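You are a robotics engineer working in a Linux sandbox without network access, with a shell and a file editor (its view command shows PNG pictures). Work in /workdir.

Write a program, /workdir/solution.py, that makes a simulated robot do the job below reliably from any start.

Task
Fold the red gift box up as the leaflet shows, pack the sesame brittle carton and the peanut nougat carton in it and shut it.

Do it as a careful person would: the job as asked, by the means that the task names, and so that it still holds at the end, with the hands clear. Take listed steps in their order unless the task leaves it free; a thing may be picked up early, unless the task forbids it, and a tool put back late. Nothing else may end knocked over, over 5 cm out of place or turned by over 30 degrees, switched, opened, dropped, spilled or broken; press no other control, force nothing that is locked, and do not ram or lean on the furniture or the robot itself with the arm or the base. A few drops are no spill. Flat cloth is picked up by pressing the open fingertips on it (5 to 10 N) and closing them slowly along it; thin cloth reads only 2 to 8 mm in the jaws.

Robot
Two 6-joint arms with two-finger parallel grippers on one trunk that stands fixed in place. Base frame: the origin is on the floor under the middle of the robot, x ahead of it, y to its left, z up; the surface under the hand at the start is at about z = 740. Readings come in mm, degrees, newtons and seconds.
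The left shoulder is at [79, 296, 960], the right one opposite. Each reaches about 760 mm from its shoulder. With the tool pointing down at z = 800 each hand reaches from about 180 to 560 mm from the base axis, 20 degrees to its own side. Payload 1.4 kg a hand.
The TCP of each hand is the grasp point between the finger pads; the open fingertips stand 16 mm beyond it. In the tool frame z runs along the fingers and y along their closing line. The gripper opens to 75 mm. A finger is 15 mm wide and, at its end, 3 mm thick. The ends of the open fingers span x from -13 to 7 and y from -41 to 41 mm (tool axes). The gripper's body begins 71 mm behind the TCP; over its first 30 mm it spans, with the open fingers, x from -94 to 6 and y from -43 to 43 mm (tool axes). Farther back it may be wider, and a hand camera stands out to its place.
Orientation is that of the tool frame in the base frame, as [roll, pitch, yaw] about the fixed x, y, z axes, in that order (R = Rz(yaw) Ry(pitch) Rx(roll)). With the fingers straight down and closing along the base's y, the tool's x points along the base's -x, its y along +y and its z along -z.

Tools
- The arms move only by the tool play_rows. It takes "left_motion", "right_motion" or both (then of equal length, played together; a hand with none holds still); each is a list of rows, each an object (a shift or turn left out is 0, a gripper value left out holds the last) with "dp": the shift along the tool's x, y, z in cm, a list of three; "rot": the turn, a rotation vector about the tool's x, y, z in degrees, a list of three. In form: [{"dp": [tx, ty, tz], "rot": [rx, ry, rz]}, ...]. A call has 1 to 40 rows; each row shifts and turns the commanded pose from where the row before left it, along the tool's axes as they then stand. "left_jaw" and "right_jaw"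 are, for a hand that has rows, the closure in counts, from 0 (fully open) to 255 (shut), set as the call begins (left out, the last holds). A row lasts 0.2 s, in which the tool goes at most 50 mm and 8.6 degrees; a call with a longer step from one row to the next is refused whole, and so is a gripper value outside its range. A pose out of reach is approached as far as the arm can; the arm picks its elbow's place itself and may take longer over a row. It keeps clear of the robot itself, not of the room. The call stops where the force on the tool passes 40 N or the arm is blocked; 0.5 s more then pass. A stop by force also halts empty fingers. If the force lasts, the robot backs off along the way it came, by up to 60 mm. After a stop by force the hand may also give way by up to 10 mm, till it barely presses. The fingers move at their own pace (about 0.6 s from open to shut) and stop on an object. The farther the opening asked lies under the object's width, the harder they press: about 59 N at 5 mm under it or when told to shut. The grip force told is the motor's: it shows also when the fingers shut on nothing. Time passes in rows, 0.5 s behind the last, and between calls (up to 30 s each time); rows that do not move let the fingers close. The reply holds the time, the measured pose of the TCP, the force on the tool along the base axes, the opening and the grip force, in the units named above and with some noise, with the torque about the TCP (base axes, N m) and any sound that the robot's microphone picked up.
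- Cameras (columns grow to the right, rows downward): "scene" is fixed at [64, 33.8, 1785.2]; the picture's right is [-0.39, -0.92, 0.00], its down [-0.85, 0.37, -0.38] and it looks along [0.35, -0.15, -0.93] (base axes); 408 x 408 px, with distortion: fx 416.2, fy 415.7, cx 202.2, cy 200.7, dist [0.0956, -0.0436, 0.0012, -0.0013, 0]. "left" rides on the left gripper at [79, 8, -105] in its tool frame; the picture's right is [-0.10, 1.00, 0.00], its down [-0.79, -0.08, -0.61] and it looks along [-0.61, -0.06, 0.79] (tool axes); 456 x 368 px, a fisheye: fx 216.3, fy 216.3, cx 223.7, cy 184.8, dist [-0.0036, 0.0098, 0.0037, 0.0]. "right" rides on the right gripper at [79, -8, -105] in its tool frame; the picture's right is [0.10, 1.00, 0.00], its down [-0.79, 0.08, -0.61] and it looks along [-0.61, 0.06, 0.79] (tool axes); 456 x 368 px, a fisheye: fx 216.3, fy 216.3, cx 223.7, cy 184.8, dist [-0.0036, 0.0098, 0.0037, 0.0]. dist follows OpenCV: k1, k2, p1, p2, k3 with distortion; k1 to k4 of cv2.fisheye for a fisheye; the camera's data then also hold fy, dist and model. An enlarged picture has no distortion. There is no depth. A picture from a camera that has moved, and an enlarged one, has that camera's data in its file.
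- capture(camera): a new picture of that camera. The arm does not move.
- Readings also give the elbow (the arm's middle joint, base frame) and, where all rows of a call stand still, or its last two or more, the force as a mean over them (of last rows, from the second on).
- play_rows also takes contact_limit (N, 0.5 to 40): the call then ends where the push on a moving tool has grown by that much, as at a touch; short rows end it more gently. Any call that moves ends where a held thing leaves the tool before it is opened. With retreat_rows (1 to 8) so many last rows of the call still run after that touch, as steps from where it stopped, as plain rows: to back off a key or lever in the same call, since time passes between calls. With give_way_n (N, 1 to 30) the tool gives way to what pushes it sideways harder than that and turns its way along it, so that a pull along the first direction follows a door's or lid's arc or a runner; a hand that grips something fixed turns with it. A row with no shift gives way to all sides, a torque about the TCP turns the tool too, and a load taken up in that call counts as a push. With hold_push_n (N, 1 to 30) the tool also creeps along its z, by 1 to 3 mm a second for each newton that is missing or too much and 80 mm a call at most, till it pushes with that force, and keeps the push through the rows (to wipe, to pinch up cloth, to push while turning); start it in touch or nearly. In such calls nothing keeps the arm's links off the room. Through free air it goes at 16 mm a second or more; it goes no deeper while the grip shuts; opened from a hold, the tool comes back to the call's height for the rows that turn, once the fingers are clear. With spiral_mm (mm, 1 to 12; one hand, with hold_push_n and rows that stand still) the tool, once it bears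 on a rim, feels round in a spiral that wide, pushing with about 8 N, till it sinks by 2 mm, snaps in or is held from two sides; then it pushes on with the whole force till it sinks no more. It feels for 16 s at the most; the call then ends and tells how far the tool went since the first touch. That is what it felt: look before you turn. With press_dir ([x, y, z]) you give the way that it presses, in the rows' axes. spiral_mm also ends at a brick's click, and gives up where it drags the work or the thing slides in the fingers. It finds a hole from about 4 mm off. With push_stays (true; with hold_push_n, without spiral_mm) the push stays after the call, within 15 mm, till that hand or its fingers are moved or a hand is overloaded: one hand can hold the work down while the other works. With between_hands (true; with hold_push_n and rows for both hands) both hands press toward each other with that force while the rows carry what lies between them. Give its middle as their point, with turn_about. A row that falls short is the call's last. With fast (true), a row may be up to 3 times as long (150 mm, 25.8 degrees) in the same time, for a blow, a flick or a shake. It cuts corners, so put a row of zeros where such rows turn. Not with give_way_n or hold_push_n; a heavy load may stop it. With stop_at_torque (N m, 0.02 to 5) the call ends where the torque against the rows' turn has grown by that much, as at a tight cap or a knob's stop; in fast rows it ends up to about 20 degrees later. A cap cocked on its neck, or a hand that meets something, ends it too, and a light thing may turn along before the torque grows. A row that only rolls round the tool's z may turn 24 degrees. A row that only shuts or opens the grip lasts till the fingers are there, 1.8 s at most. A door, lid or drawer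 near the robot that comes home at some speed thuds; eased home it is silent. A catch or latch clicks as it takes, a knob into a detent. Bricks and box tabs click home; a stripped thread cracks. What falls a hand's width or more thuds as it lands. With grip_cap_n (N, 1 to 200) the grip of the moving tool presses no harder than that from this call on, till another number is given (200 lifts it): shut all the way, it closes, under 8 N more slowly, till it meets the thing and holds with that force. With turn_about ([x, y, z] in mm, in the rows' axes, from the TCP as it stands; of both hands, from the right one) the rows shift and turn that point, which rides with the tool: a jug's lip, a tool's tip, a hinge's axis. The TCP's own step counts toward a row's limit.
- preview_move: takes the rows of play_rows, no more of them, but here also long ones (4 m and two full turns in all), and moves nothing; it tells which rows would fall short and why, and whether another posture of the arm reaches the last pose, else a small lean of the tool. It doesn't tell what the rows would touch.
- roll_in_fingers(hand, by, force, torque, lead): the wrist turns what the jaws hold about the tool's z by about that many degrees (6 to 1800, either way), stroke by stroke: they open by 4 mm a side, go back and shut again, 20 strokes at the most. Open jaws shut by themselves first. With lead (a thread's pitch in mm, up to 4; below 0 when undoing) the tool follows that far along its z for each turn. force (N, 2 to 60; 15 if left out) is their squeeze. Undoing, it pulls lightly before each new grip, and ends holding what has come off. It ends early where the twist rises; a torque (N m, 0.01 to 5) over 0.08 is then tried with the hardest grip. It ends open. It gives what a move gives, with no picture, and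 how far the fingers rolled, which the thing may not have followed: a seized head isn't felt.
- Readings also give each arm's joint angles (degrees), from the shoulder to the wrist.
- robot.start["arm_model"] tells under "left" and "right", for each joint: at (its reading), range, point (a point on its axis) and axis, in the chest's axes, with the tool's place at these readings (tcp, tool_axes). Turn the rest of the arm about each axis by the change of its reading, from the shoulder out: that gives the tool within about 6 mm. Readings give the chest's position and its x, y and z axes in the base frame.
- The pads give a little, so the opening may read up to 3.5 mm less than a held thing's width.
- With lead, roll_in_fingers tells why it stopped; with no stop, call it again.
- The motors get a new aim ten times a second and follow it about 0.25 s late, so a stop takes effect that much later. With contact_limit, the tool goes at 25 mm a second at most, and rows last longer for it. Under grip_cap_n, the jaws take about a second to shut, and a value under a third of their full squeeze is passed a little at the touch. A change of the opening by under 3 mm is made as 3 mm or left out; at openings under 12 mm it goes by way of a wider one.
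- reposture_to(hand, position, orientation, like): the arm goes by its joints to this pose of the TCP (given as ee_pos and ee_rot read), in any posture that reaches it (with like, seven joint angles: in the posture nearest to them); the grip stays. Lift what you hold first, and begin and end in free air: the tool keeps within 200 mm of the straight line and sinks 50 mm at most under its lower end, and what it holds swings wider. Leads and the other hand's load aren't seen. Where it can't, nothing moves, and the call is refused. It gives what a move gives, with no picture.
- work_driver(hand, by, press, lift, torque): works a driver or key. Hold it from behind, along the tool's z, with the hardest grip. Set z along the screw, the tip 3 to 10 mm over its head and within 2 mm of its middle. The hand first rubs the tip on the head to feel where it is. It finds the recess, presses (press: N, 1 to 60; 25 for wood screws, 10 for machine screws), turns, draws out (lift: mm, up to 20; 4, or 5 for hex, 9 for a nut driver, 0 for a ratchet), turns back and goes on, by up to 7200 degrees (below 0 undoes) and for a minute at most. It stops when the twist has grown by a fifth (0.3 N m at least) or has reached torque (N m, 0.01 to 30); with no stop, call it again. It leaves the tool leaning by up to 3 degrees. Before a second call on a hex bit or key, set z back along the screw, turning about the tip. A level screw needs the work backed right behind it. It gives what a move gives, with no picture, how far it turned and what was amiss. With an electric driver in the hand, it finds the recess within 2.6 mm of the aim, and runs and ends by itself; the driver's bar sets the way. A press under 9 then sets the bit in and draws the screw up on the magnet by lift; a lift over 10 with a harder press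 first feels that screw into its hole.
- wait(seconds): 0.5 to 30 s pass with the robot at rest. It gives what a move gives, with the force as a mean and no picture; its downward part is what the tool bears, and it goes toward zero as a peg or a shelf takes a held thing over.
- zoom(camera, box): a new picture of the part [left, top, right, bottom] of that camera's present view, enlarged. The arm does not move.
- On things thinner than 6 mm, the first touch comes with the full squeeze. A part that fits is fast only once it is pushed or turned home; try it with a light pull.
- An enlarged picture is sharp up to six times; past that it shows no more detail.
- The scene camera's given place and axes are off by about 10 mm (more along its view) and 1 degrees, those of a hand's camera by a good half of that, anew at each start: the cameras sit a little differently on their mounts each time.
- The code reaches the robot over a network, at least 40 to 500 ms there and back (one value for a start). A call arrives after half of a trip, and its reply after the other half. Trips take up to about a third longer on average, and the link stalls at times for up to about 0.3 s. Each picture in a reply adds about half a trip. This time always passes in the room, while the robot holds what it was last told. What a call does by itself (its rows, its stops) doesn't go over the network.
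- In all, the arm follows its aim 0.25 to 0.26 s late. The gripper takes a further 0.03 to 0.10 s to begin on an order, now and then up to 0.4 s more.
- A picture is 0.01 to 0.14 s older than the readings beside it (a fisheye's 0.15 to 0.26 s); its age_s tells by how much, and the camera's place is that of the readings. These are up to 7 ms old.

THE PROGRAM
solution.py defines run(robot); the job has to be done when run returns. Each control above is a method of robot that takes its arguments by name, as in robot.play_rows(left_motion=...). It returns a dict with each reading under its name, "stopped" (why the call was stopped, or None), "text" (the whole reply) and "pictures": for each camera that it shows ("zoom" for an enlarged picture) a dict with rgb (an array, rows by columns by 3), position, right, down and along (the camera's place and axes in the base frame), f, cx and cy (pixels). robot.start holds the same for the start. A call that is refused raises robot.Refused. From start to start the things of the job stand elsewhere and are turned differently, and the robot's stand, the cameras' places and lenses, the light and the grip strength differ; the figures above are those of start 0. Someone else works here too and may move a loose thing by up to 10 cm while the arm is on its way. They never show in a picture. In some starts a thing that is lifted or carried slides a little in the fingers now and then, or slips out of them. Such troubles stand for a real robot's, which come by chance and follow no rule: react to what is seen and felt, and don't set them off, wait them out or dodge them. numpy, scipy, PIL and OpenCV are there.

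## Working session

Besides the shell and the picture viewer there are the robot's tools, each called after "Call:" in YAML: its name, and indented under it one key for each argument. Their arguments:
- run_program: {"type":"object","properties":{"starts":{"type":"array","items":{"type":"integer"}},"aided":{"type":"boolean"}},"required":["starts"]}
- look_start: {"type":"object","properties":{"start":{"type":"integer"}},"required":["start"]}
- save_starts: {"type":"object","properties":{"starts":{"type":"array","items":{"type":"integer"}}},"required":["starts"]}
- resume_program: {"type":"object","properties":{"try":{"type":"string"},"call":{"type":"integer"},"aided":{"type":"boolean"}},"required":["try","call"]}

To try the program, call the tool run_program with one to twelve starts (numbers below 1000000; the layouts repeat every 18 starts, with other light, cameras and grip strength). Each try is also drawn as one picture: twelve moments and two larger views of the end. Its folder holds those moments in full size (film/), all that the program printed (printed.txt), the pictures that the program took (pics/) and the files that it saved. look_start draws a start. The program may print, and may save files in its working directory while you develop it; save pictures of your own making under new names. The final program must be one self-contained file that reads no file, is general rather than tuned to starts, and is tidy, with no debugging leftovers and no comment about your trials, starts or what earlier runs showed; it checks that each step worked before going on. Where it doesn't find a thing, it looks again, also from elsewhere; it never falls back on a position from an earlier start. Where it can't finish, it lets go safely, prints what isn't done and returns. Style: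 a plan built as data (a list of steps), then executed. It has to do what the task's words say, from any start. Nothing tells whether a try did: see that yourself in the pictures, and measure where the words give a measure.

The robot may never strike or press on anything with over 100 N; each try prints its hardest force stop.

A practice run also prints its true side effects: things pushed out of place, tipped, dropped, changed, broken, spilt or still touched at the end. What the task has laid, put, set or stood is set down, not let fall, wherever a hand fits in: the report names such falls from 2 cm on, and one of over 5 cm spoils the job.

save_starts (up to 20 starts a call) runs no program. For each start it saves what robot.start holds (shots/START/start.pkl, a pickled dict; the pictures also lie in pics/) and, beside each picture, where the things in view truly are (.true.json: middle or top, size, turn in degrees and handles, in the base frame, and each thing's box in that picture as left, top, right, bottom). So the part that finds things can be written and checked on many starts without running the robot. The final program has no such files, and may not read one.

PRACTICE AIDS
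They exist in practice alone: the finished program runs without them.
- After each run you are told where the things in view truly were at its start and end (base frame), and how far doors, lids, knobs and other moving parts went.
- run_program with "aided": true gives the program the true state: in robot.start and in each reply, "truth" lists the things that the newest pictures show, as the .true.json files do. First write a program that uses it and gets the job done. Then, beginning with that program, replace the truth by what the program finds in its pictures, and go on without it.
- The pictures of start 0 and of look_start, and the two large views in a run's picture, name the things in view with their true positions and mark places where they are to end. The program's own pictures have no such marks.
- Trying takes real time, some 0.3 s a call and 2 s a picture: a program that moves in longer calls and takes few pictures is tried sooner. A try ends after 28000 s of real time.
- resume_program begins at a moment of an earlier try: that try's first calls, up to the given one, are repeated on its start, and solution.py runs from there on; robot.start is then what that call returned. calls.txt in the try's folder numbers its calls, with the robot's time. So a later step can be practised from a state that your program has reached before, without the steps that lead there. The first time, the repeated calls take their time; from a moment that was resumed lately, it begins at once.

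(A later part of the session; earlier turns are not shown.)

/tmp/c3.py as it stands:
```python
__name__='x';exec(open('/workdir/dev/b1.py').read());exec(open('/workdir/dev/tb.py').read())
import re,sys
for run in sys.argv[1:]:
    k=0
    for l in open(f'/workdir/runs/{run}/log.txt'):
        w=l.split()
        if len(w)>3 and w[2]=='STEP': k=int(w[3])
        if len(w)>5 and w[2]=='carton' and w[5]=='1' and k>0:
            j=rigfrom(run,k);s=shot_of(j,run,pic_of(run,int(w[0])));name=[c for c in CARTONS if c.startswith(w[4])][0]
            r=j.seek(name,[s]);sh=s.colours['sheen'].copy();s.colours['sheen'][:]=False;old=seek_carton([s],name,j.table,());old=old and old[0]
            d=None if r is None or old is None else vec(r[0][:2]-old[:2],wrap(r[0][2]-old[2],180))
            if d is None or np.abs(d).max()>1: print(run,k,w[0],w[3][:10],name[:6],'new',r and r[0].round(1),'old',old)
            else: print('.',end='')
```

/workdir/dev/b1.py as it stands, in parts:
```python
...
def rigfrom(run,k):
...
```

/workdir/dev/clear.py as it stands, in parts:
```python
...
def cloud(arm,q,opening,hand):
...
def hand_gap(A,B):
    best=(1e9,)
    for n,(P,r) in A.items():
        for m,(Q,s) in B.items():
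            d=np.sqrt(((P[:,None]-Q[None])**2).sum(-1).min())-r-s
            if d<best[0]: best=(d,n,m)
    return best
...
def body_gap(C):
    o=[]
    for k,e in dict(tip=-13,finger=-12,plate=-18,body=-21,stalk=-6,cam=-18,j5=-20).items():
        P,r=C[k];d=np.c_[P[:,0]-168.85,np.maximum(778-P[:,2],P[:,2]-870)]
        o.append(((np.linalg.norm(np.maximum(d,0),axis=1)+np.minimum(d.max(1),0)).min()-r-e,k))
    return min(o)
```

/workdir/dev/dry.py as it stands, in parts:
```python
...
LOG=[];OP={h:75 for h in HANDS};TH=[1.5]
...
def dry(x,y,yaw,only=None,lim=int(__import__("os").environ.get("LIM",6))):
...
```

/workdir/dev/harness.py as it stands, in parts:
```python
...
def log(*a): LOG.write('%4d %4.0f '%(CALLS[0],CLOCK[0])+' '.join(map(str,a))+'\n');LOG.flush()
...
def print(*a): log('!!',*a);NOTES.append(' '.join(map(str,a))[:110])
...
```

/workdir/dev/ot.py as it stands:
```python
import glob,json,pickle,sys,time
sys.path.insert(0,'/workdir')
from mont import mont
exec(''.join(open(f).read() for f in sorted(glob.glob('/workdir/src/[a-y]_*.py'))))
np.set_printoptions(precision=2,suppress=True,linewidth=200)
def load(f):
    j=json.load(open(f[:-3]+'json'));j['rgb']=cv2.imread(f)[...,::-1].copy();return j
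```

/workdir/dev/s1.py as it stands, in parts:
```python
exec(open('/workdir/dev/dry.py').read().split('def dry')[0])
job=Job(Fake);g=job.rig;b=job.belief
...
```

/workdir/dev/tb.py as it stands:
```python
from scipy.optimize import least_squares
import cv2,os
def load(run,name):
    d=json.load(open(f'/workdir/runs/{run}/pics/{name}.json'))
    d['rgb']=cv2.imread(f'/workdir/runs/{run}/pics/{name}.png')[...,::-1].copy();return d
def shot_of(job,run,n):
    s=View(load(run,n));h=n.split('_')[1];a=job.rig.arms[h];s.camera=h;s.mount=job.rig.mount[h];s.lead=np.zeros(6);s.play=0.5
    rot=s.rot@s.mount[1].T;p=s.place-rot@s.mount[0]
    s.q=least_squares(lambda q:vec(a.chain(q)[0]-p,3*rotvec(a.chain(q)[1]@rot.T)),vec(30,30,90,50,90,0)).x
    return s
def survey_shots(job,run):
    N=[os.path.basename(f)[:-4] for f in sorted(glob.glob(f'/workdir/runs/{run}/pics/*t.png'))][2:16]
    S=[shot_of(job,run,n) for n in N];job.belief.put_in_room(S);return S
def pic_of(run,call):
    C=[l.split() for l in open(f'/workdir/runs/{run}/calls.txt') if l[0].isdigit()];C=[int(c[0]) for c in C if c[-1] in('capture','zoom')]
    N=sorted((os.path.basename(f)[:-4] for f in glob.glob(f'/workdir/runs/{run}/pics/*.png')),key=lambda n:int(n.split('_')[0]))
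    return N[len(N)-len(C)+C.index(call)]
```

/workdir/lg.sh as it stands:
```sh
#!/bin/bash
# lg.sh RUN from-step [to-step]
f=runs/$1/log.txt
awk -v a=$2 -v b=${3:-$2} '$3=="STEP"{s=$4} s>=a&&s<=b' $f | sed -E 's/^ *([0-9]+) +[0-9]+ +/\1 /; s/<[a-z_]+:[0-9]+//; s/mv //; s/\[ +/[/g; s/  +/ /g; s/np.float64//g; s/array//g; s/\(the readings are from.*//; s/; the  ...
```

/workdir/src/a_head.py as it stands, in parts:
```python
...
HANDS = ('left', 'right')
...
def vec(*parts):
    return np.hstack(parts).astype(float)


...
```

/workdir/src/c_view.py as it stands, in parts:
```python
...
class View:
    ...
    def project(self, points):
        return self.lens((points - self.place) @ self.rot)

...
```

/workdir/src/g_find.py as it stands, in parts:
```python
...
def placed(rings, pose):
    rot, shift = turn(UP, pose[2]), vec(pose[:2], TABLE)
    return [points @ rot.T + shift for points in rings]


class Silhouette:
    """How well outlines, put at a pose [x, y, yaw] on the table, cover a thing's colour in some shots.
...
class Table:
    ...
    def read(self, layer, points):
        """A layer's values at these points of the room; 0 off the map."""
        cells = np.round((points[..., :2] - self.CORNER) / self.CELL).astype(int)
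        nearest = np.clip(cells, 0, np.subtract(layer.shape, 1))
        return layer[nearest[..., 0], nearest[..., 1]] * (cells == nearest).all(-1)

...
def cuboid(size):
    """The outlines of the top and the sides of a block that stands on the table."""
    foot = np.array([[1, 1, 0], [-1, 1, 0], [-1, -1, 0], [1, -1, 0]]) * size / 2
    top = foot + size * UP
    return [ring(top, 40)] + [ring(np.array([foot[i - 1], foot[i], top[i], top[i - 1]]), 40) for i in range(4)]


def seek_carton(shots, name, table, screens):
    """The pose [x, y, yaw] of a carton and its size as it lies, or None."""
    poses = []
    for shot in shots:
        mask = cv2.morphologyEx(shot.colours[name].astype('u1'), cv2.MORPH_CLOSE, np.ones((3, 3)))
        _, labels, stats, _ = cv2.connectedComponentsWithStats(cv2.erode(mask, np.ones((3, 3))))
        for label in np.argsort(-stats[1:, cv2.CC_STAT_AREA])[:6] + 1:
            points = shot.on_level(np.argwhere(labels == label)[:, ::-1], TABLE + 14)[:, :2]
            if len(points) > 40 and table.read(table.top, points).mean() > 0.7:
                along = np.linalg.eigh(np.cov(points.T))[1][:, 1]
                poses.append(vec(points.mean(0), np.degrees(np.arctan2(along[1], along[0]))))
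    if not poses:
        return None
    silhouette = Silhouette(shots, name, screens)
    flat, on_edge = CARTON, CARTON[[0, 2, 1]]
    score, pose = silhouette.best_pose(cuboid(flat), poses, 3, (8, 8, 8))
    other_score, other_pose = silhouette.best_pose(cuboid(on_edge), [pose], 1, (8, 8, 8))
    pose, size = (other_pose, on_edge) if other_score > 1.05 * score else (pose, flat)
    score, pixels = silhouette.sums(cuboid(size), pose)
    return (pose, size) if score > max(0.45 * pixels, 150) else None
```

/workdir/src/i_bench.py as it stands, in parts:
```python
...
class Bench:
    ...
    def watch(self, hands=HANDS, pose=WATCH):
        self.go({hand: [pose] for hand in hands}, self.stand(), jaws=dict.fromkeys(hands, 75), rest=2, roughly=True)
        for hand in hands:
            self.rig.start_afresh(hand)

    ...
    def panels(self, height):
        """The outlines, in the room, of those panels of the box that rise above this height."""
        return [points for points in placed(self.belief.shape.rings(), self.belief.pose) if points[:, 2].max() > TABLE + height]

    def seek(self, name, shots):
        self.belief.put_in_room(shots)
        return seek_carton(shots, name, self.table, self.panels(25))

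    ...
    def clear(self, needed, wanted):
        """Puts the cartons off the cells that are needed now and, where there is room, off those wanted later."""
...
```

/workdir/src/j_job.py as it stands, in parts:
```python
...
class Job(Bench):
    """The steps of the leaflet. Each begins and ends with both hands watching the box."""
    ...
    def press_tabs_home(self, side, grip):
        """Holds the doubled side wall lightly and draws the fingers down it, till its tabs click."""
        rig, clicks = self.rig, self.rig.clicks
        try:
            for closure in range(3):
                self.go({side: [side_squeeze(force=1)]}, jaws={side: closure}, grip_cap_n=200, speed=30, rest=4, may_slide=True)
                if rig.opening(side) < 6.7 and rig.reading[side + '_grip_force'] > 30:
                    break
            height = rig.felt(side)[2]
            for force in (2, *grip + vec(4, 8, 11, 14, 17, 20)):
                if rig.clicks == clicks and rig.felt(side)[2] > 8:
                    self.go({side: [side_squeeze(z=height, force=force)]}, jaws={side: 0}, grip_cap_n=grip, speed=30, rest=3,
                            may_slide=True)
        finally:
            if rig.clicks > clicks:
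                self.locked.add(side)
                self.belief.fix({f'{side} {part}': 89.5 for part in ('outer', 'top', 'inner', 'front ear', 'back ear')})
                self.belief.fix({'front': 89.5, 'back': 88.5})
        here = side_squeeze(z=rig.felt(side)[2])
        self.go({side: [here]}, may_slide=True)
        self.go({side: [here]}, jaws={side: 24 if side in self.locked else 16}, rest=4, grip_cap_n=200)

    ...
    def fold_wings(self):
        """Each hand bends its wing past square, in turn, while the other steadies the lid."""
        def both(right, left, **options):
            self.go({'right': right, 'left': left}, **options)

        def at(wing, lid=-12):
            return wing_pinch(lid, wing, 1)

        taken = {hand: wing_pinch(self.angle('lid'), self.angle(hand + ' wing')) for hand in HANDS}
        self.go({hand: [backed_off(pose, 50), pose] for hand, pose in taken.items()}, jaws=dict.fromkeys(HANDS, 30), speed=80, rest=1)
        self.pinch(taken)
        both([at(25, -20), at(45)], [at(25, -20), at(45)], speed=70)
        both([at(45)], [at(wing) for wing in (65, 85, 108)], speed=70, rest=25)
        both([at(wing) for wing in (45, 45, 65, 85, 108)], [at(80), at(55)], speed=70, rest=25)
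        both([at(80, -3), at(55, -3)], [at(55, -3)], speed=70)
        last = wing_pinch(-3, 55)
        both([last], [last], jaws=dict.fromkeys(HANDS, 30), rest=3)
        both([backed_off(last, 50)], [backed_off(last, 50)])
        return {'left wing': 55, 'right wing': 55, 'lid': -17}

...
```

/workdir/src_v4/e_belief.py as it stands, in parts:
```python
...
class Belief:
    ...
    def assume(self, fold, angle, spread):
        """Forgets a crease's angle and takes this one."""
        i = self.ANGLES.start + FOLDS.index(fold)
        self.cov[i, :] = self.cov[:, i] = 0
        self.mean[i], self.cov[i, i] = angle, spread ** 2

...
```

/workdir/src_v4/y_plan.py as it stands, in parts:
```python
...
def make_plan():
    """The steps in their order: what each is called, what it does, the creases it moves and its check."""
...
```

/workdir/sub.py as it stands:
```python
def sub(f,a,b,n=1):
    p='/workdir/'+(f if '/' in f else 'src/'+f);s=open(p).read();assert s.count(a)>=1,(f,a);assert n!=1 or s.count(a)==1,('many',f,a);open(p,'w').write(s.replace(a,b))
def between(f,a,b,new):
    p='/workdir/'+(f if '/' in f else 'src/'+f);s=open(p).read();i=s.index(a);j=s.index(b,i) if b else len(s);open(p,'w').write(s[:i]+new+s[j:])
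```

```bash
cd /workdir; W=200 ./lg.sh 079_start36 18 19 | head -34; echo; W=200 ./lg.sh 079_start50 4 | head -50
```

```text
477 STEP 18 lead the wings into the box
478 enter_wings:1895 l[-84 62 129] d[-1 -1 -2] F[1 4 -1] o50.5 r[84 62 129] d[1 -1 -1] F[1 1 -2] o50.0 
479 enter_wings:1898 l[-54 -3 79] d[1 -2 1] F[-1 2 1] o49.8 r[54 -3 79] d[0 -2 2] F[1 2 0] o50.0 
480 enter_wings:1899 l[-66 -3 79] d[4 2 2] F[2 2 0] o49.8 r[66 -3 79] d[-3 2 1] F[-2 2 0] o50.0 
481 enter_wings:1900 l[-154 10 100] d[0 1 1] F[1 2 -1] o49.8 r[154 10 100] d[-1 1 1] F[0 2 1] o50.0 
482 watch:1233 l[-150 -40 150] d[1 0 1] F[0 3 0] o74.8 r[150 -40 150] d[0 0 1] F[-1 2 0] o75.0 
486 look lr 0.91 [347.2 -1.9 271.2] (333 -4 -89) lid=40 tuck=69/72 lw=90/87
486 STEP 19 shut the lid
487 pinch_front_wall:1580 r[46 -54 100] d[4 -2 -2] F[3 -1 1] o40.0 
488 pinch_front_wall:1581 r[46 -54 37] d[-9 13 17] F[3 -2 13] o39.8 
489 pinch:1570 r[46 -54 37] d[-1 2 -1] F[1 0 0] o0.0 g46 
489 !! shut the lid: the right fingers missed the card
490 withdraw:1328 r[46 -54 37] d[-1 2 -1] F[-1 -1 0] o0.0 g45 
491 withdraw:1329 r[73 -54 79] d[0 0 1] F[0 -1 -2] o0.0 g45 
492 withdraw:1330 r[73 -54 160] d[1 1 2] F[0 0 -2] o0.0 g46 
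493 watch:1233 l[-150 -40 150] d[1 0 2] F[1 2 -1] o74.8 r[150 -40 150] d[1 0 1] F[0 3 0] o74.8 
497 look find_box:1281 lr 0.92 [368.8 46.1 266.8] (356 45 -93) lid=37/34 tuck=78/78 lw=97/87* rw=82/86
498 pinch_front_wall:1580 l[-46 -54 100] d[-2 -2 -2] F[-1 -1 1] o39.5 
499 pinch_front_wall:1581 l[-46 -54 37] d[14 15 23] F[-3 -5 16] o39.5 
500 pinch:1570 l[-46 -54 37] d[15 28 22] F[-2 0 11] o0.0 g40 
500 !! shut the lid: the left fingers missed the card
501 withdraw:1328 l[-46 -54 37] d[15 28 22] F[-3 1 11] o0.0 g40 
502 withdraw:1329 l[-73 -54 79] d[0 0 -1] F[0 -2 -2] o0.0 g40 
503 withdraw:1330 l[-73 -54 160] d[0 0 0] F[1 2 0] o0.0 g40 
504 watch:1233 l[-150 -40 150] d[1 -1 2] F[-1 2 0] o75.0 r[150 -40 150] d[0 -3 -2] F[1 -2 0] o74.8 
508 look find_box:1281 lr 0.92 [392.5 -2.3 265.8] (380 -4 -94) lid=35/32 tuck=78/78 rw=94/86*
509 pinch_front_wall:1580 r[46 -54 100] d[3 -3 -3] F[3 -1 2] o39.8 
510 pinch_front_wall:1581 r[46 -54 37] d[-14 15 23] F[2 -1 13] o39.5 
511 pinch:1570 r[46 -54 37] d[-19 19 23] F[1 0 9] o0.0 g46 
511 !! shut the lid: the right fingers missed the card
512 withdraw:1328 r[46 -54 37] d[-19 19 23] F[1 -1 9] o0.0 g45 
513 withdraw:1329 r[73 -54 79] d[1 -2 -1] F[-2 1 -2] o0.0 g45 
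514 withdraw:1330 r[73 -54 160] d[1 0 0] F[0 1 -2] o0.0 g46 
515 watch:1233 l[-150 -40 150] d[-1 -1 -2] F[-1 -1 0] o75.0 r[150 -40 150] d[2 2 1] F[-1 2 1] o74.8 

161 STEP 4 raise the back wall
162 drag:1555 l[-90 -33 48] d[0 -1 1] F[0 -1 2] o0.0 g34 r[91 32 48] d[0 0 -3] F[0 -1 2] o0.0 g42 
164 look drag:1557 lr 0.99 [398.4 7.2 228.4] (391 6 -132) front=22/22 rw=14
165 drag:1560 l[-89 -35 12] d[0 0 0] F[0 0 1] o0.0 g34 r[92 30 12] d[1 -1 -1] F[0 0 1] o0.0 g42 
166 drag:1561 l[-89 -35 3] d[0 -1 1] F[0 -3 7] o0.0 g34 r[92 30 3] d[2 -1 2] F[2 0 8] o0.0 g42 
167 drag:1562 l[-40 -90 3] d[0 -1 1] F[0 -1 4] o0.0 g34 r[46 82 3] d[-7 4 2] F[-1 1 3] o0.0 g42 
168 drag:1563 l[-40 -90 103] d[2 -2 -1] F[-1 0 -2] o0.0 g34 r[46 82 103] d[-1 1 -2] F[1 0 -2] o0.0 g42 
169 watch:1233 l[-150 -40 150] d[0 2 1] F[1 3 -1] o75.0 r[150 -40 150] d[-2 3 1] F[-2 2 0] o75.0 
173 look arrange:1522 lr 0.99 [394.6 9.7 268.9] (390 9 -91) front=21/22 rw=14
174 pin:1619 l[-48 165 11] d[-2 -2 0] F[-1 -2 2] o75.0 
175 pin:1620 l[-44 167 3] d[-3 -3 -2] F[-1 -6 14] o74.8 
176 pinch_flat_wing:1684 r[121 166 48] d[1 -1 -1] F[0 -2 1] o24.6 
177 look check_unmoved:1271 r 0.99 [396.2 10. 268.9] (390 9 -91) front=21 rw=14/14
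178 pinch_flat_wing:1686 r[117 166 17] d[-1 3 3] F[0 -2 1] o24.6 
179 pinch_flat_wing:1687 r[103 166 11] d[5 -1 2] F[1 0 0] o24.6 stopped in row 6 (right hand): the force on the tool passed its limit at 40 N 
179 !! raise the back wall: a move fell short (stopped in row 6 (right hand): the force on the tool passed its limit at 40 N 
180 withdraw:1328 r[107 165 12] d[-3 0 5] F[1 -1 3] o37.5 
181 withdraw:1329 r[141 152 47] d[0 0 -4] F[0 4 -1] o37.5 
182 withdraw:1330 r[141 152 160] d[0 -3 -3] F[1 -2 -2] o37.5 
183 withdraw:1328 l[-44 166 4] d[0 0 0] F[0 0 1] o75.0 
184 withdraw:1329 l[-64 152 48] d[-3 -3 -7] F[2 3 0] o75.0 
185 withdraw:1330 l[-64 152 160] d[-3 -3 -13] F[1 1 -2] o75.0 
186 watch:1233 l[-150 -40 150] d[0 0 3] F[2 2 0] o75.0 r[150 -40 150] d[-2 -1 0] F[-1 1 0] o74.5 
190 look find_box:1281 lr 0.99 [395.4 9.2 268.9] (390 9 -91) front=21/21 rw=14
190 !! again raise the back wall
191 pin:1619 l[-48 165 11] d[0 0 -1] F[-1 -1 0] o75.0 
192 pin:1620 l[-44 167 3] d[-3 -3 -2] F[-1 0 12] o75.0 
193 pinch_flat_wing:1684 r[121 166 48] d[1 0 0] F[0 -6 1] o24.6 
194 look check_unmoved:1271 r 0.99 [397.1 9.3 268.8] (390 9 -91) front=21 rw=14/14
195 pinch_flat_wing:1686 r[117 166 17] d[0 0 0] F[0 -1 0] o24.6 
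196 pinch_flat_wing:1687 r[103 166 11] d[-9 0 2] F[1 -1 0] o24.6 
197 pinch_flat_wing:1691 r[76 167 23] d[4 2 -2] F[2 1 1] o24.6 
198 pinch:1570 r[84 167 15] d[0 3 2] F[0 1 1] o1.2 g54 
199 pinch:1575 r[84 167 15] d[0 2 1] F[-1 1 2] o1.8 g9 
200 unpin:1623 l[-77 145 73] d[-2 -1 -3] F[3 4 0] o75.0 
201 pin:1619 l[-179 -5 11] d[0 -2 -1] F[1 -1 2] o75.0 
202 pin:1620 l[-174 -5 4] d[-4 -2 0] F[-3 -4 24] o74.8 
203 raise_back_wall:1706 r[87 53 105] d[1 5 7] F[1 4 1] o1.8 g5 
204 pinch:1570 r[87 53 105] d[0 5 7] F[1 2 1] o1.2 g54 
205 bend:1630 r[89 45 106] d[0 3 6] F[1 5 1] o1.2 g55 
206 bend:1630 r[91 34 106] d[0 6 10] F[2 3 3] o1.2 g54 
207 bend:1630 r[91 34 106] d[1 2 9] F[2 5 2] o1.2 g54 
208 bend:1630 r[92 23 103] d[3 -2 6] F[3 3 5] o1.2 g54 
209 bend:1630 r[92 10 97] d[5 -8 3] F[6 1 6] o1.2 g54 
210 bend:1630 r[92 0 90] d[5 -9 -1] F[6 2 7] o1.2 g54 
211 bend:1630 r[92 -10 81] d[7 -5 0] F[7 2 6] o1.2 g54 
212 bend:1630 r[92 -20 70] d[9 -1 1] F[9 -3 12] o1.2 g54 
213 bend:1630 r[92 -27 60] d[8 4 5] F[10 -6 14] o1.2 g54 
214 bend:1630 r[92 -27 60] d[8 2 3] F[9 -5 16] o1.2 g54 
216 raise_back_wall:1712 r[92 56 107] d[8 -1 0] F[2 -5 2] o1.2 g54 
```

```bash
cd /workdir && W=170 ./lg.sh 079_start49 14 ; echo; W=170 ./lg.sh 079_start53 14 | grep -v "watch:"
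```

```text
468 STEP 14 pack the sesame brittle carton
469 make_way:1190 l[-262 -56 190] d[-1 -1 -4] F[1 -3 -2] o74.5 
470 take:1378 r[228 -62 150] d[0 -2 -2] F[0 -3 -1] o75.1 
471 take:1381 r[341 -7 108] d[0 -1 -1] F[-1 0 1] o63.2 
472 carton take:1382 sesame 1 (([354. , -345.2, -178.3]), (18.0)) ([363.0, -345.0, 749.0], 2.0, 0)
473 take:1381 r[343 -9 48] d[0 -1 0] F[-1 0 2] o63.2 
474 carton take:1382 sesame 1 (([354.1, -345.4, -178.2]), (18.0)) ([363.0, -345.0, 749.0], 2.0, 0)
475 take:1393 r[344 -9 35] d[0 -1 0] F[-1 0 2] o63.2 
476 take:1394 r[344 -9 7] d[1 -1 -1] F[-1 0 3] o63.2 
477 take:1396 r[344 -9 7] d[1 -1 -2] F[-1 -1 2] o37.4 g17 
478 carry:1406 r[344 -9 36] d[1 -2 -1] F[0 1 -3] o37.4 g17 
479 carry:1406 r[205 -25 90] d[2 -1 -1] F[-1 2 -2] o37.4 g17 
480 look check_unmoved:1271 l 0.83 [358.9 -0.9 270.8] (369 -1 -89) lid=-18/-22 rw=20/18
481 carry:1406 r[0 27 43] d[2 -4 -2] F[0 0 2] o37.4 g16 
482 carry:1406 r[0 27 23] d[1 -3 -3] F[-1 -1 2] o37.4 g17 
483 carry:1406 r[0 27 15] d[2 -3 -3] F[1 -1 1] o37.4 g17 
484 set_down:1416 r[0 27 15] d[1 -2 -3] F[0 0 1] o48.3 
485 set_down:1417 r[0 -5 103] d[0 1 0] F[2 -2 0] o48.3 
486 set_down:1418 r[0 -5 103] d[0 1 0] F[1 -2 0] o75.1 
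487 carton find_carton:1298 sesame 1 (([419.1, -32.6, 175.5]), (18.0)) ([393.0, 0.0, 751.0], 91.0, 0)
488 watch:1233 l[-150 -40 150] d[0 0 0] F[-1 2 1] o74.5 r[150 -40 150] d[0 0 2] F[-1 2 0] o75.1 
492 look lr 0.94 [358.6 -0.7 270.8] (369 -1 -89) lid=-19 rw=18/18
492 carton find_carton:1298 sesame 0 None ([393.0, 0.0, 751.0], 91.0, 0)
493 watch:1233 l[-200 -40 210] d[0 0 -1] F[0 -2 -2] o74.5 r[200 -40 210] d[0 0 -2] F[1 -2 -1] o75.1 
498 watch:1233 l[-190 10 190] d[2 0 0] F[0 2 2] o74.5 r[190 10 190] d[-1 0 2] F[1 1 1] o75.1 
502 carton find_carton:1298 sesame 4 (([387.2, -0.4, 91.1]), (18.0)) ([393.0, 0.0, 751.0], 91.0, 0)
502 !! again pack the sesame brittle carton
503 watch:1233 l[-150 -40 150] d[0 0 1] F[0 1 0] o74.5 r[150 -40 150] d[0 0 1] F[-1 1 0] o75.1 
507 look lr 0.94 [358.3 -0.3 270.8] (369 -1 -89) lid=-19 rw=18/18

460 STEP 14 pack the sesame brittle carton
461 make_way:1190 l[-267 -68 190] d[0 -1 -2] F[1 -2 -1] o74.5 
462 take:1378 r[223 -64 150] d[-1 -2 -3] F[0 -4 0] o74.5 
463 take:1381 r[353 -42 108] d[-1 -6 -1] F[-1 -1 1] o61.6 
464 carton take:1382 sesame 1 (([318.8, -361. , -150.1]), (18.0)) ([324.0, -361.0, 749.0], 30.0, 0)
465 take:1381 r[354 -44 48] d[-1 -5 -1] F[-1 0 1] o61.6 
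466 carton take:1382 sesame 1 (([318.4, -362.4, -149.8]), (18.0)) ([324.0, -361.0, 749.0], 30.0, 0)
467 take:1393 r[355 -44 35] d[-1 -3 -1] F[-1 0 2] o61.6 
468 take:1394 r[355 -44 7] d[0 -2 -1] F[-1 1 1] o61.6 
469 take:1396 r[355 -44 7] d[0 -3 -3] F[-1 -2 2] o37.3 g16 
470 carry:1406 r[355 -44 36] d[0 0 -1] F[0 3 -4] o37.3 g16 
471 carry:1406 r[205 -25 90] d[1 -2 -3] F[0 0 -2] o37.3 g16 
472 look check_unmoved:1271 l 0.86 [365.6 -8.7 269.4] (370 -8 -90) lid=-20/-22 rw=20/22
473 carry:1406 r[0 27 43] d[2 -4 -6] F[2 -2 1] o37.3 g16 
474 carry:1406 r[0 27 23] d[0 -4 -3] F[-2 1 2] o37.3 g16 
475 carry:1406 r[0 27 15] d[0 -2 -2] F[0 0 2] o37.3 g16 
476 set_down:1416 r[0 27 15] d[0 -3 -2] F[0 -1 0] o48.3 
477 set_down:1417 r[0 -5 103] d[-1 -1 -2] F[1 -2 0] o48.3 
478 set_down:1418 r[0 -5 103] d[0 -1 -2] F[1 -2 0] o75.1 
479 carton find_carton:1298 sesame 1 (([425. , -37.8, 175.5]), (18.0)) ([393.0, -4.0, 751.0], 89.0, 0)
484 look lr 0.96 [366.3 -7.2 269.6] (370 -8 -90) lid=-20 rw=20/22
484 carton find_carton:1298 sesame 0 None ([393.0, -4.0, 751.0], 89.0, 0)
494 carton find_carton:1298 sesame 4 (([393.2, -6. , 88. ]), (18.0)) ([393.0, -4.0, 751.0], 89.0, 0)
494 !! again pack the sesame brittle carton
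499 look lr 0.97 [365.7 -7.9 269.5] (370 -8 -90) lid=-20 rw=20/22
```

```bash
cd /workdir && grep -h "!!" runs/07[2-9]*/log.txt | grep -v again | sed -E 's/^ *[0-9]+ +[0-9]+ !! //; s/\(.*//; s/^[^:]*: //' | sort | uniq -c | sort -rn | head -20; python3 - <<'EOF'
import glob,re
import numpy as np
for f in sorted(glob.glob('/workdir/runs/07[2-9]*/log.txt')):
    last={};box=None
    for l in open(f):
        w=l.split()
        if len(w)>5 and w[2]=='carton':
            m=re.search(r'\(\[([-\d.]+), ([-\d.]+), ([-\d.]+)\], ([-\d.]+), (\d+)\)$',l.strip())
            if m:
                p=np.array([float(m.group(i)) for i in(1,2)])
                if w[4] in last and 'set_down' not in w[3] and np.linalg.norm(p-last[w[4]])>6: print(f.split('/')[-2],w[0],w[3][:30],w[4],last[w[4]],p)
                last[w[4]]=p
        if len(w)>5 and w[2]=='look':
            m=re.search(r'\((-?\d+) (-?\d+) (-?\d+)',l)
            if m:
                p=np.array([float(m.group(i)) for i in(1,2)])
                if box is not None and np.linalg.norm(p-box)>22 and not w[3].startswith('arrange'): print(f.split('/')[-2],w[0],w[3][:30],'BOX',box,p)
                box=p
EOF
```

```text
     46 a move fell short 
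     10 the box was not found
      9 the right hand was not set afresh 
      8 the box does not look as it should
      5 the sesame brittle carton was not found
      4 there is no room for the peanut nougat carton
      4 the right fingers missed the card
      4 the left hand was not set afresh 
      2 the left fingers missed the card
      1 the peanut nougat carton was not found
      1 the peanut nougat carton is not where it was
      1 the left hand cannot reach [581. 172. 854. 150. -19.  13.]
072_start1 352 lr BOX [319.  -1.] [269.  14.]
072_start13 520 find_box:1220 BOX [358.   1.] [409. -60.]
072_start5 322 lr BOX [400.   6.] [467.   9.]
072_start5 340 find_box:1220 BOX [467.   9.] [440.   9.]
072_start5 705 take:1298<clear:1369 peanut [322.  -1.] [362.   4.]
072_start7 280 lr BOX [399.   4.] [339.  16.]
072_start7 321 check_unmoved:1211<pinch_flat_ BOX [393.   6.] [414.  26.]
072_start7 345 check_unmoved:1211<pinch_flat_ BOX [394.   7.] [410.  27.]
072_start8 84 find_carton:1231<clear:1366 peanut [420. 107.] [592. 211.]
078_start31 459 find_box:1263 BOX [374.  -2.] [344. -14.]
078_start32 376 find_box:1263 BOX [345.   2.] [315.  30.]
079_start36 497 find_box:1281 BOX [333.  -4.] [356.  45.]
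079_start36 508 find_box:1281 BOX [356.  45.] [380.  -4.]
079_start36 519 find_box:1281 BOX [380.  -4.] [406.  42.]
079_start36 530 find_box:1281 BOX [406.  42.] [422.   0.]
079_start36 541 find_box:1281 BOX [422.   0.] [446.  41.]
079_start38 198 lr BOX [389.  -4.] [400. -25.]
```

```bash
cd /workdir && cat > /tmp/c4.py <<'EOF'
__name__='x';exec(open('/workdir/dev/b1.py').read());exec(open('/workdir/dev/tb.py').read())
ims=[]
for run,c in(('079_start49',487),('079_start53',479),('078_start20',464)):
    j=rigfrom(run,14);s=shot_of(j,run,pic_of(run,c));r=j.seek('sesame brittle',[s]);print(r)
    e=Silhouette([s],'sesame brittle',j.panels(25)).shots[0][1]
    im=s.rgb[...,::-1].copy();ev=np.dstack([(e*100+128).astype('u1')]*3)
    if r:
        for ring_ in placed(cuboid(r[1]),r[0]): cv2.polylines(im,[s.project(ring_).astype('i4')],True,(0,255,0));cv2.polylines(ev,[s.project(ring_).astype('i4')],True,(0,255,0))
    ims.append(np.vstack([im[:260,60:400],ev[:260,60:400]]))
cv2.imwrite('/workdir/pics/m0.png',np.hstack(ims))
EOF
python3 /tmp/c4.py
```

```text
(array([376.84,  -0.07, -82.12]), array([112.,  18.,  40.]))
(array([424.36, -42.96, 169.16]), array([112.,  40.,  18.]))
(array([383.31,  -4.04,  88.72]), array([112.,  40.,  18.]))
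```

View /workdir/pics/m0.png

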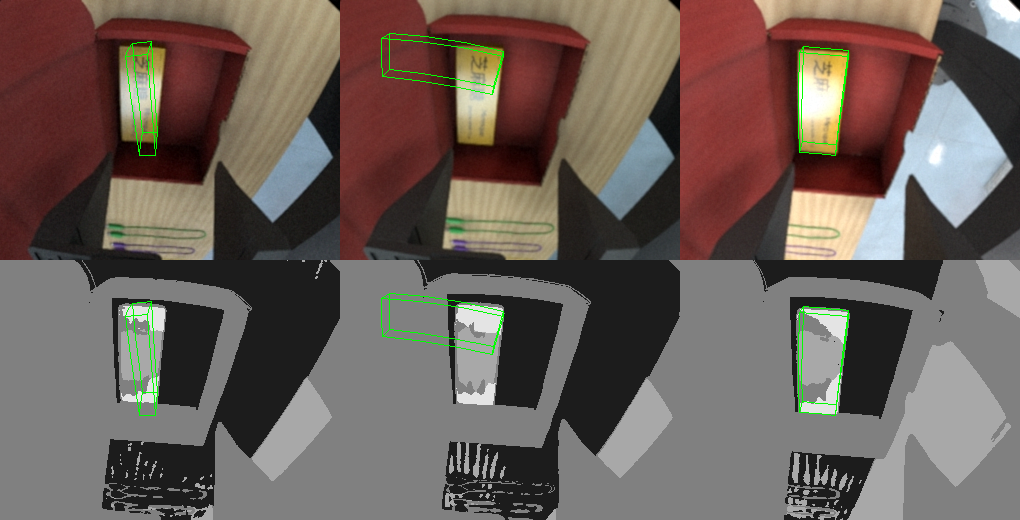

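```bash
cd /workdir && python3 - <<'EOF'
from sub import *
sub('g_find.py',"""                along = np.linalg.eigh(np.cov(points.T))[1][:, 1]
                poses.append(vec(points.mean(0), np.degrees(np.arctan2(along[1], along[0]))))
""","""                poses += [vec(points.mean(0) + shift * along, np.degrees(np.arctan2(along[1], along[0])))
                          for along in np.linalg.eigh(np.cov(points.T))[1].T for shift in (0, -42, 42)]
""")
EOF
python3 /tmp/c4.py; for r in 078_start20 078_start18 079_start49 079_start53 079_start45 079_start41 079_start51; do python3 /tmp/c3.py $r > /tmp/c3_$r.txt & done; wait; cat /tmp/c3_078_start{20,18}.txt /tmp/c3_079*.txt; sed -n 60,160p src/h_pose.py; cat dev/dry2.sh; sed -n 1,60p dev/dry2.py
```

```text
(array([382.06,   2.52, -88.76]), array([112.,  40.,  18.]))
(array([388.62,  -1.13, -91.29]), array([112.,  40.,  18.]))
(array([383.4 ,  -3.25, -90.86]), array([112.,  40.,  18.]))
........078_start20 14 464 find_carto sesame new [383.4  -3.3 -90.9] old None
........078_start18 15 438 find_carto peanut new [323.6 -12.7  90.3] old [323.06 -11.67  90.33]
........079_start41 14 464 find_carto sesame new [383.8 -17.6  85.3] old [384.75 -15.63  86.29]
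079_start41 15 473 take:1382< peanut new [605.7 177.4 176.2] old [604.61 177.57 176.17]
.079_start41 15 488 find_carto peanut new [333.3 -15.8  88.9] old [333.79 -32.73  87.93]
...........079_start45 15 492 find_carto peanut new [328.5   0.7  89.5] old [329.28  -0.4   89.46]
........079_start49 14 487 find_carto sesame new [382.1   2.5 -88.8] old [381.62   1.51 -89.12]
...........079_start51 14 465 find_carto sesame new [373.   -0.  -89.2] old [371.9    0.34  90.92]
..079_start51 15 489 find_carto peanut new [318.8   5.4  91.1] old [318.85   3.36  92.13]
................

def lid_lift(back, lid, wing, force=0.0):
    """The pinch on the wing by which the lid and the back wall are raised; it swivels as they rise."""
    shape = folded(back=back, lid=lid, wing=wing)
    bearing = np.interp(back, [0, 15, 30, 45, 60, 75], [-15, -12, 0, 15, 32, 48])
    return pinching(shape, 'right wing', (98, 166), bearing, force * shape.normal('back'), vec(0, 0, 8))


def lid_push(back):
    """The same pinch, keeping the lid about upright while the back wall leans into the box."""
    return lid_lift(back, np.interp(back, [70, 146, 163], [87, 103, 116]) - back, np.interp(back, [75, 109], [42, 17]))


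def front_push(angle):
    shape = folded(front=angle)
    return aim(shape.place('front', (30, -99.5, -2)), 0, (10, -20), np.interp(angle, [30, 100], [1, 3]) * shape.normal('front'))


EAR_WAYS = {   # the ear's angle, the hand's heading and lean, and the angle to which the ear's wall gives
    'front': [(-10, -120, 30, 0, 88), (45, -105, 33, -8, 90), (90, -55, 33, -16, 87), (125, -28, 20, -8, 82),
              (160, -20, 5, -2, 78)],
    'back': [(-25, -108, 50, -24, 88), (55, -106, 48, -27, 88), (95, -88, 34, -37, 86), (125, -88, 10, -42, 80),
             (165, -88, -2, -42, 77)]}


def ear_push(wall, angle):
    heading, lean_x, lean_y, upright = keyed(EAR_WAYS[wall], angle)
    shape, name = folded(**{wall: upright, wall + '_ear': angle}), f'right {wall} ear'
    way = 1 if wall == 'front' else -1
    force = np.interp(angle, [0, 90], [0.3, 1.2]) * vec(-sin(angle), way * cos(angle), 0)
    return touching(shape, name, aim(shape.place(name, (114.5, -way * 73.5, -4)), heading, (lean_x, lean_y), force))


def ear_pinch(back, ear, force=(0, 0, 0)):
    return pinching(folded(back=back, back_ear=ear), 'right back ear', (106, 86.5), 62, force)


def wall_pinch(y=-53.8, z=37.0, tilt=0.0):
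    """The pinch on the front wall; tilt lifts the box's far side."""
    rot, pivot = turn((0, 1, 0), tilt), vec(78, 0, 0)
    return aim_axes(pivot + rot @ (vec(46, y, z) - pivot) + UP * tilt / 4, rot @ tool(0, 33, 0))


def side_push(outer, rest, force):
    """The shut fingers under the side wall; rest is the bend of its other two creases together."""
    shape = folded(outer=outer, top=rest / 2, inner=rest / 2)
    lean = keyed([(8, 47, -18), (45, 40, -18), (90, 20, -20)], outer)
    start = aim(shape.place('right inner', (178, -18, -4)), -90, lean, force * shape.normal('right inner'))
    return touching(shape, 'right inner', start)


def side_roll(angle, outer=90.0, force=0.0):
    """The inner one of the open fingers behind the inner wall, which stands at this angle to the floor."""
    shape = folded(outer=outer, top=(angle - outer) / 2, inner=(angle - outer) / 2)
    lean = np.interp(angle, [45, 90, 150, 180, 220, 270], [30, 25, 20, 15, 11, 0]), -20
    start = aim(shape.place('right inner', (181, -20, -3)), -90, lean, force * shape.normal('right inner'), TIP + [0, 26.5, 0])
    return touching(shape, 'right inner', start, 50, (1,))


def side_squeeze(x=75.6, z=20.0, force=0.0):
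    """The fingers astride the doubled side wall."""
    return aim((x, -20, z), -90, (0, -14), (0, 0, -force))


def wing_pinch(lid, wing, force=0.0):
    return pinching(folded(back=89.5, lid=lid, wing=wing), 'right wing', (101, 178), 24, (0, 0, -force))


def tuck_pinch(lid, tuck, force=0.0):
    return pinching(folded(back=89.5, lid=lid, tuck=tuck), 'tuck', (42, 244), 38, (0, 0, -force))


def lid_corner(lid, out=0.0, off=0.0, up=0.0, force=(0, 0, 0)):
    """One finger behind the lid and the other, 50 mm ahead of it, on the wing."""
    shape = folded(back=89.5, lid=lid)
    rot = turn((1, 0, 0), np.interp(lid, [-15, 10, 50], [12, 15, 40])) @ tool(-135, 20, 20)
    start = aim_axes(shape.place('lid', (68.5, 175.6, 33)), rot, force, vec(6, -25, 16))
    return shifted(touching(shape, 'lid', start, 50, (1,)), *vec(out, 0, 0) + shape.rot[NAMES.index('lid')] @ vec(0, up, -off))


def ridge_span(tuck):
    """The opening of fingers that hold lid and tuck 32 mm either side of their crease."""
    return 64 * cos(tuck / 2) + CARD * sin(tuck / 2)


def ridge_grip(lid, tuck, lean, force=0.0):
    """The fingers astride the crease between lid and tuck."""
    rot = turn((1, 0, 0), lean) @ tool(0, 8, 0)
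    at = folded(back=89.5, lid=lid, tuck=tuck).place('tuck', (25, 248.4, 0))
    return aim_axes(at, rot, (0, 0, -force), vec(5, ridge_span(tuck) / 2, 16))


def lid_press(lid, opening, force=0.0):
    """The rear one of the open fingers on the lid."""
    at = folded(back=89.5, lid=lid).place('lid', (15, 184.4, 0))
    return aim(at, 0, (8, 0), (0, 0, -force), vec(5, -opening / 2, 16))


python3 dev/dry.py $1 "${@:2}" | sed -E 's/(; )?[lr] (tip|finger)\/[a-z ]+=-?[0-9]+@[a-z_]+:[0-9]+//g' | grep -v '| $'sed: can't read dev/dry2.py: No such file or directory
```

```bash
cd /workdir && cat dev/dry.py
```

```text
exec(open('/workdir/dev/ot.py').read());exec(open('/workdir/dev/clear.py').read())
class Fake:
    start=pickle.load(open('/workdir/shots/14/start.pkl','rb'))
    class Refused(Exception): pass
LOG=[];OP={h:75 for h in HANDS};TH=[1.5]
def call(self,control,**k):
    for h in HANDS:
        if h+'_jaw' in k: OP[h]=max(TH[0],75*(1-k[h+'_jaw']/255))
        self.reading[h+'_opening']=OP[h];self.reading[h+'_grip_force']=50
    self.clicks+=k.get('grip_cap_n')==7;self.reading['text']='click';self.reading['stopped']=None;return self.reading
Rig.call=call;Rig.start_afresh=lambda *a:None
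_j=Rig.joints
Rig.joints=lambda s,h:s.planned[h] if h in s.planned else _j(s,h)
_row=Rig.step;CMD={h:{} for h in HANDS};ROWS={h:[] for h in HANDS}
def row(s,h,w,ro):
    r=_row(s,h,w,ro);ROWS[h].append(s.planned[h].copy());a=s.arms[h];q=s.planned[h];p,R,P,Z=a.chain(q);CMD[h][tuple(q)]=np.clip(q+np.cross(Z,p+R@w[9:]-P)@w[6:9]/STIFFNESS,*a.limits.T)
    if np.linalg.norm(r[0])>50 or np.linalg.norm(r[1])>8.6: print('   LONG ROW',h,np.round(w[:6]),np.linalg.norm(r[0]),np.linalg.norm(r[1]))
    return r
Rig.step=row
_move=Rig.move
def move(s,paths,**k):
    for h in HANDS: ROWS[h]=[]
    _move(s,paths,**k);n=max(map(len,ROWS.values()));f=sys._getframe(1)
    while f.f_code.co_name in('go','both','carry','jaws','<dictcomp>','attempt'): f=f.f_back
    for i in range(n): LOG.append(('%s:%d'%(f.f_code.co_name,f.f_lineno),{h:(ROWS[h][i] if ROWS[h] else s.planned[h],OP[h]) for h in HANDS},list(paths)))
Rig.move=move
def look(s,hands=HANDS,drift=2,expect=None,spread=1):
    for f,a in(expect or {}).items(): s.belief.assume(f,a,1)
    s.moved=0;return [None]
Job.look=look;Rig.shot=lambda *a:None;Rig.learn_fingers=lambda *a:None;Belief.put_in_room=lambda *a:None
def dry(x,y,yaw,only=None,lim=int(__import__("os").environ.get("LIM",6))):
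    job=Job(Fake);b=job.belief;g=job.rig;print('=== box',x,y,yaw)
    for h in HANDS: g.arms[h].error[:]=0
    b.mean[b.BOX]=x-40*(yaw==0),y,yaw or -94;job.watch();C={CARTONS[0]:vec(x+150,y+175,0),CARTONS[1]:vec(x+120,y+240,0)}
    job.cartons={n:(p,CARTON) for n,p in C.items()};globals()['seek_carton']=lambda s,n,t:(C[n],CARTON)
    def fc(n,shots=()): job.cartons[n]=(vec(x,y,0),CARTON);job.packed.add(n)
    job.find_carton=fc
    PLAN=make_plan()
    for st in PLAN[1:]:
        if only and not any(o in n.name for o in only for n in PLAN[PLAN.index(st):]): break
        LOG.clear();S0=b.shape;TH[0]=38 if 'pack' in st.name else 59 if 'lift the f' in st.name else 51 if 'lift a w' in st.name else 1.5
        try:
            if yaw==0:
                goal=vec(min(st.place.x,x+26*(st.place.yaw<-100)) if b.angle('back')<9 else st.place.x,y,st.place.yaw);goal[0]=max(goal[0],x-100+st.place.inset) if x>390 else goal[0]
                if np.abs(goal-b.pose).max()>1: job.drag(goal);b.mean[b.BOX]=goal;job.watch()
            (b.assume('back',78,1) if 'roll the l' in st.name else 0);ex=st.action(job);job.watch();job.look(expect=ex)
        except Setback as e: print(st.name,'SETBACK',e);job.watch();continue
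        if only and not any(o in st.name for o in only): continue
        S1=b.shape;W={}
        def put(k,v,tag):
            if v<W.get(k,(lim,))[0]: W[k]=(v,tag)
        for tag,Q,moving in LOG[::2]:
            Cl={h:cloud(g.arms[h],*Q[h],h) for h in HANDS};Cm={h:cloud(g.arms[h],CMD[h].get(tuple(Q[h][0]),Q[h][0]),Q[h][1],h) for h in HANDS}
            d=min(hand_gap(Cl['left'],Cl['right']),hand_gap(Cm['left'],Cm['right']));put('hands',d[0]-12,tag+'(%s-%s)'%d[1:])
            for h in moving: d=body_gap(Cm[h]);put(h[0]+' BODY',d[0]-20,tag+'(%s)'%d[1])
            for h in moving:
                q=Q[h][0];L=g.arms[h].limits;r=np.minimum(q-L[:,0],L[:,1]-q);put(h[0]+' J%d'%(1+r.argmin()),r.min(),tag);put(h[0]+' ELBOW-35',q[2]-35,tag);put(h[0]+' 70-LAG',70-np.linalg.norm(g.arms[h].chain(q)[0]-g.arms[h].chain(CMD[h].get(tuple(q),q))[0]),tag)
                A,B=box_gaps(Cl[h],b,S0,lim),box_gaps(Cl[h],b,S1,lim)
                for k in A:
                    if k in B: put(h[0]+' %s/%s'%k,max(A[k],B[k]),tag)
        print(st.name,len(LOG),'|','; '.join('%s=%.0f@%s'%(k,*v) for k,v in W.items()),flush=True)
if __name__=='__main__':
    for a in sys.argv[1].split('/'): dry(*map(float,a.split(',')),only=sys.argv[2:])
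```

```bash
cd /workdir && cat > dev/dry3.py <<'EOF'
__name__='x';exec(open('/workdir/dev/dry.py').read())
from multiprocessing import Pool
def state(k):
    S={'front':89.5,'back':88.5};S.update({f'{s} {p}':89.5 for s in HANDS for p in('outer','top','inner','front ear','back ear')})
    S.update({16:{'lid':-20,'right wing':20},17:{'lid':-17,'left wing':55,'right wing':55},18:{'lid':-17,'tuck':70,'left wing':55,'right wing':50},19:{'lid':35,'tuck':70,'left wing':87,'right wing':87}}[k]);return S
def one(a):
    k,x,y,yaw,act=a
    job=Job(Fake);b=job.belief;g=job.rig
    for h in HANDS: g.arms[h].error[:]=0
    b.mean[b.BOX]=x,y,yaw
    for f,v in state(k).items(): b.assume(f,v,1)
    job.watch();LOG.clear();TH[0]=1.5
    try: eval(act)
    except Setback as e: return 'X'
    W={}
    def put(k,v): W[k]=min(W.get(k,99),v)
    for tag,Q,moving in LOG[::3]:
        Cm={h:cloud(g.arms[h],CMD[h].get(tuple(Q[h][0]),Q[h][0]),Q[h][1],h) for h in HANDS}
        put('H',hand_gap(Cm['left'],Cm['right'])[0]-12)
        for h in moving:
            put('B',body_gap(Cm[h])[0]-20);q=Q[h][0];L=g.arms[h].limits;r=np.minimum(q-L[:,0],L[:,1]-q);put('J%d'%(1+r.argmin()),r.min());put('E',q[2]-35)
    m=min(W,key=W.get);return '%s%.0f'%(m+'=',W[m]) if W[m]<8 else 'ok'
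k=int(sys.argv[1]);act=sys.argv[2] if len(sys.argv)>2 else 'make_plan()[k].action(job)'
X=(260,290,320,350,380,420,460,500);Y=(-110,-55,0,55,110)
for yaw in(-110,-90,-70):
    with Pool(8) as p: R=p.map(one,[(k,x,y,yaw,act) for y in Y for x in X])
    print('yaw',yaw,'x:',X)
    for i,y in enumerate(Y): print('%5d'%y,' '.join('%7s'%r for r in R[i*len(X):(i+1)*len(X)]))
EOF
nproc; time python3 dev/dry3.py 19
```

```text
2Traceback (most recent call last):
  File "/workdir/dev/dry3.py", line 26, in <module>
    with Pool(8) as p: R=p.map(one,[(k,x,y,yaw,act) for y in Y for x in X])
                         ~~~~~^^^^^^^^^^^^^^^^^^^^^^^^^^^^^^^^^^^^^^^^^^^^^
    return self._map_async(func, iterable, mapstar, chunksize).get()
           ~~~~~~~~~~~~~~~~~~~~~~~~~~~~~~~~~~~~~~~~~~~~~~~~~~~~~~~^^
    raise self._value
    put(task)
    ~~~^^^^^^
    self._send_bytes(_ForkingPickler.dumps(obj))
                     ~~~~~~~~~~~~~~~~~~~~~^^^^^
    cls(buf, protocol).dump(obj)
    ~~~~~~~~~~~~~~~~~~~~~~~^^^^^
_pickle.PicklingError: Can't pickle <function one at 0x7f680cfe3c40>: import of module 'x' failed

real	0m0.646s
user	0m0.708s
sys	0m0.128s
```

```bash
cd /workdir && sed -i 's/    with Pool(8) as p: R=p.map(one,\(.*\))$/    R=list(map(one,\1))/' dev/dry3.py && time python3 dev/dry3.py 19
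```

```text
yaw -110 x: (260, 290, 320, 350, 380, 420, 460, 500)
 -110   B=-29    B=-3      ok      ok      ok      ok      ok    J4=3
  -55   B=-29    B=-3      ok      ok      ok      ok      ok       X
    0   B=-30    B=-3      ok      ok      ok      ok    E=-7       X
   55   B=-30    B=-3      ok      ok      ok    E=-9       X       X
  110   B=-30    B=-4      ok    E=-1       X       X       X       X
yaw -90 x: (260, 290, 320, 350, 380, 420, 460, 500)
 -110   B=-26    B=-5      ok      ok      ok      ok    J4=6    E=-3
  -55   B=-26    B=-4      ok      ok      ok      ok    E=-0       X
    0   B=-26    B=-4      ok      ok      ok    J4=2       X       X
   55   B=-27    B=-4      ok      ok    E=-3       X       X       X
  110   B=-27    B=-4    E=-7   E=-13       X       X       X       X
   LONG ROW right [421.  10. 900. 290.   6.  -6.] 53.67037624244466 10.519456569822333
   LONG ROW right [345.  81. 898. 290.   6.  -6.] 52.28503168215552 10.656567435715147
yaw -70 x: (260, 290, 320, 350, 380, 420, 460, 500)
 -110   B=-33   B=-23     B=6      ok      ok    J4=6    J4=0    J4=0
  -55   B=-33   B=-23     B=7      ok      ok    J4=4    J4=0       X
    0   B=-34   B=-22     B=7      ok    J4=8    J4=0       X       X
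   55   B=-34   B=-22     B=7    J4=6    J4=0       X       X       X
  110   B=-35   B=-22     E=0   E=-27       X       X       X       X
real	0m35.360s
user	0m35.289s
sys	0m0.252s
```

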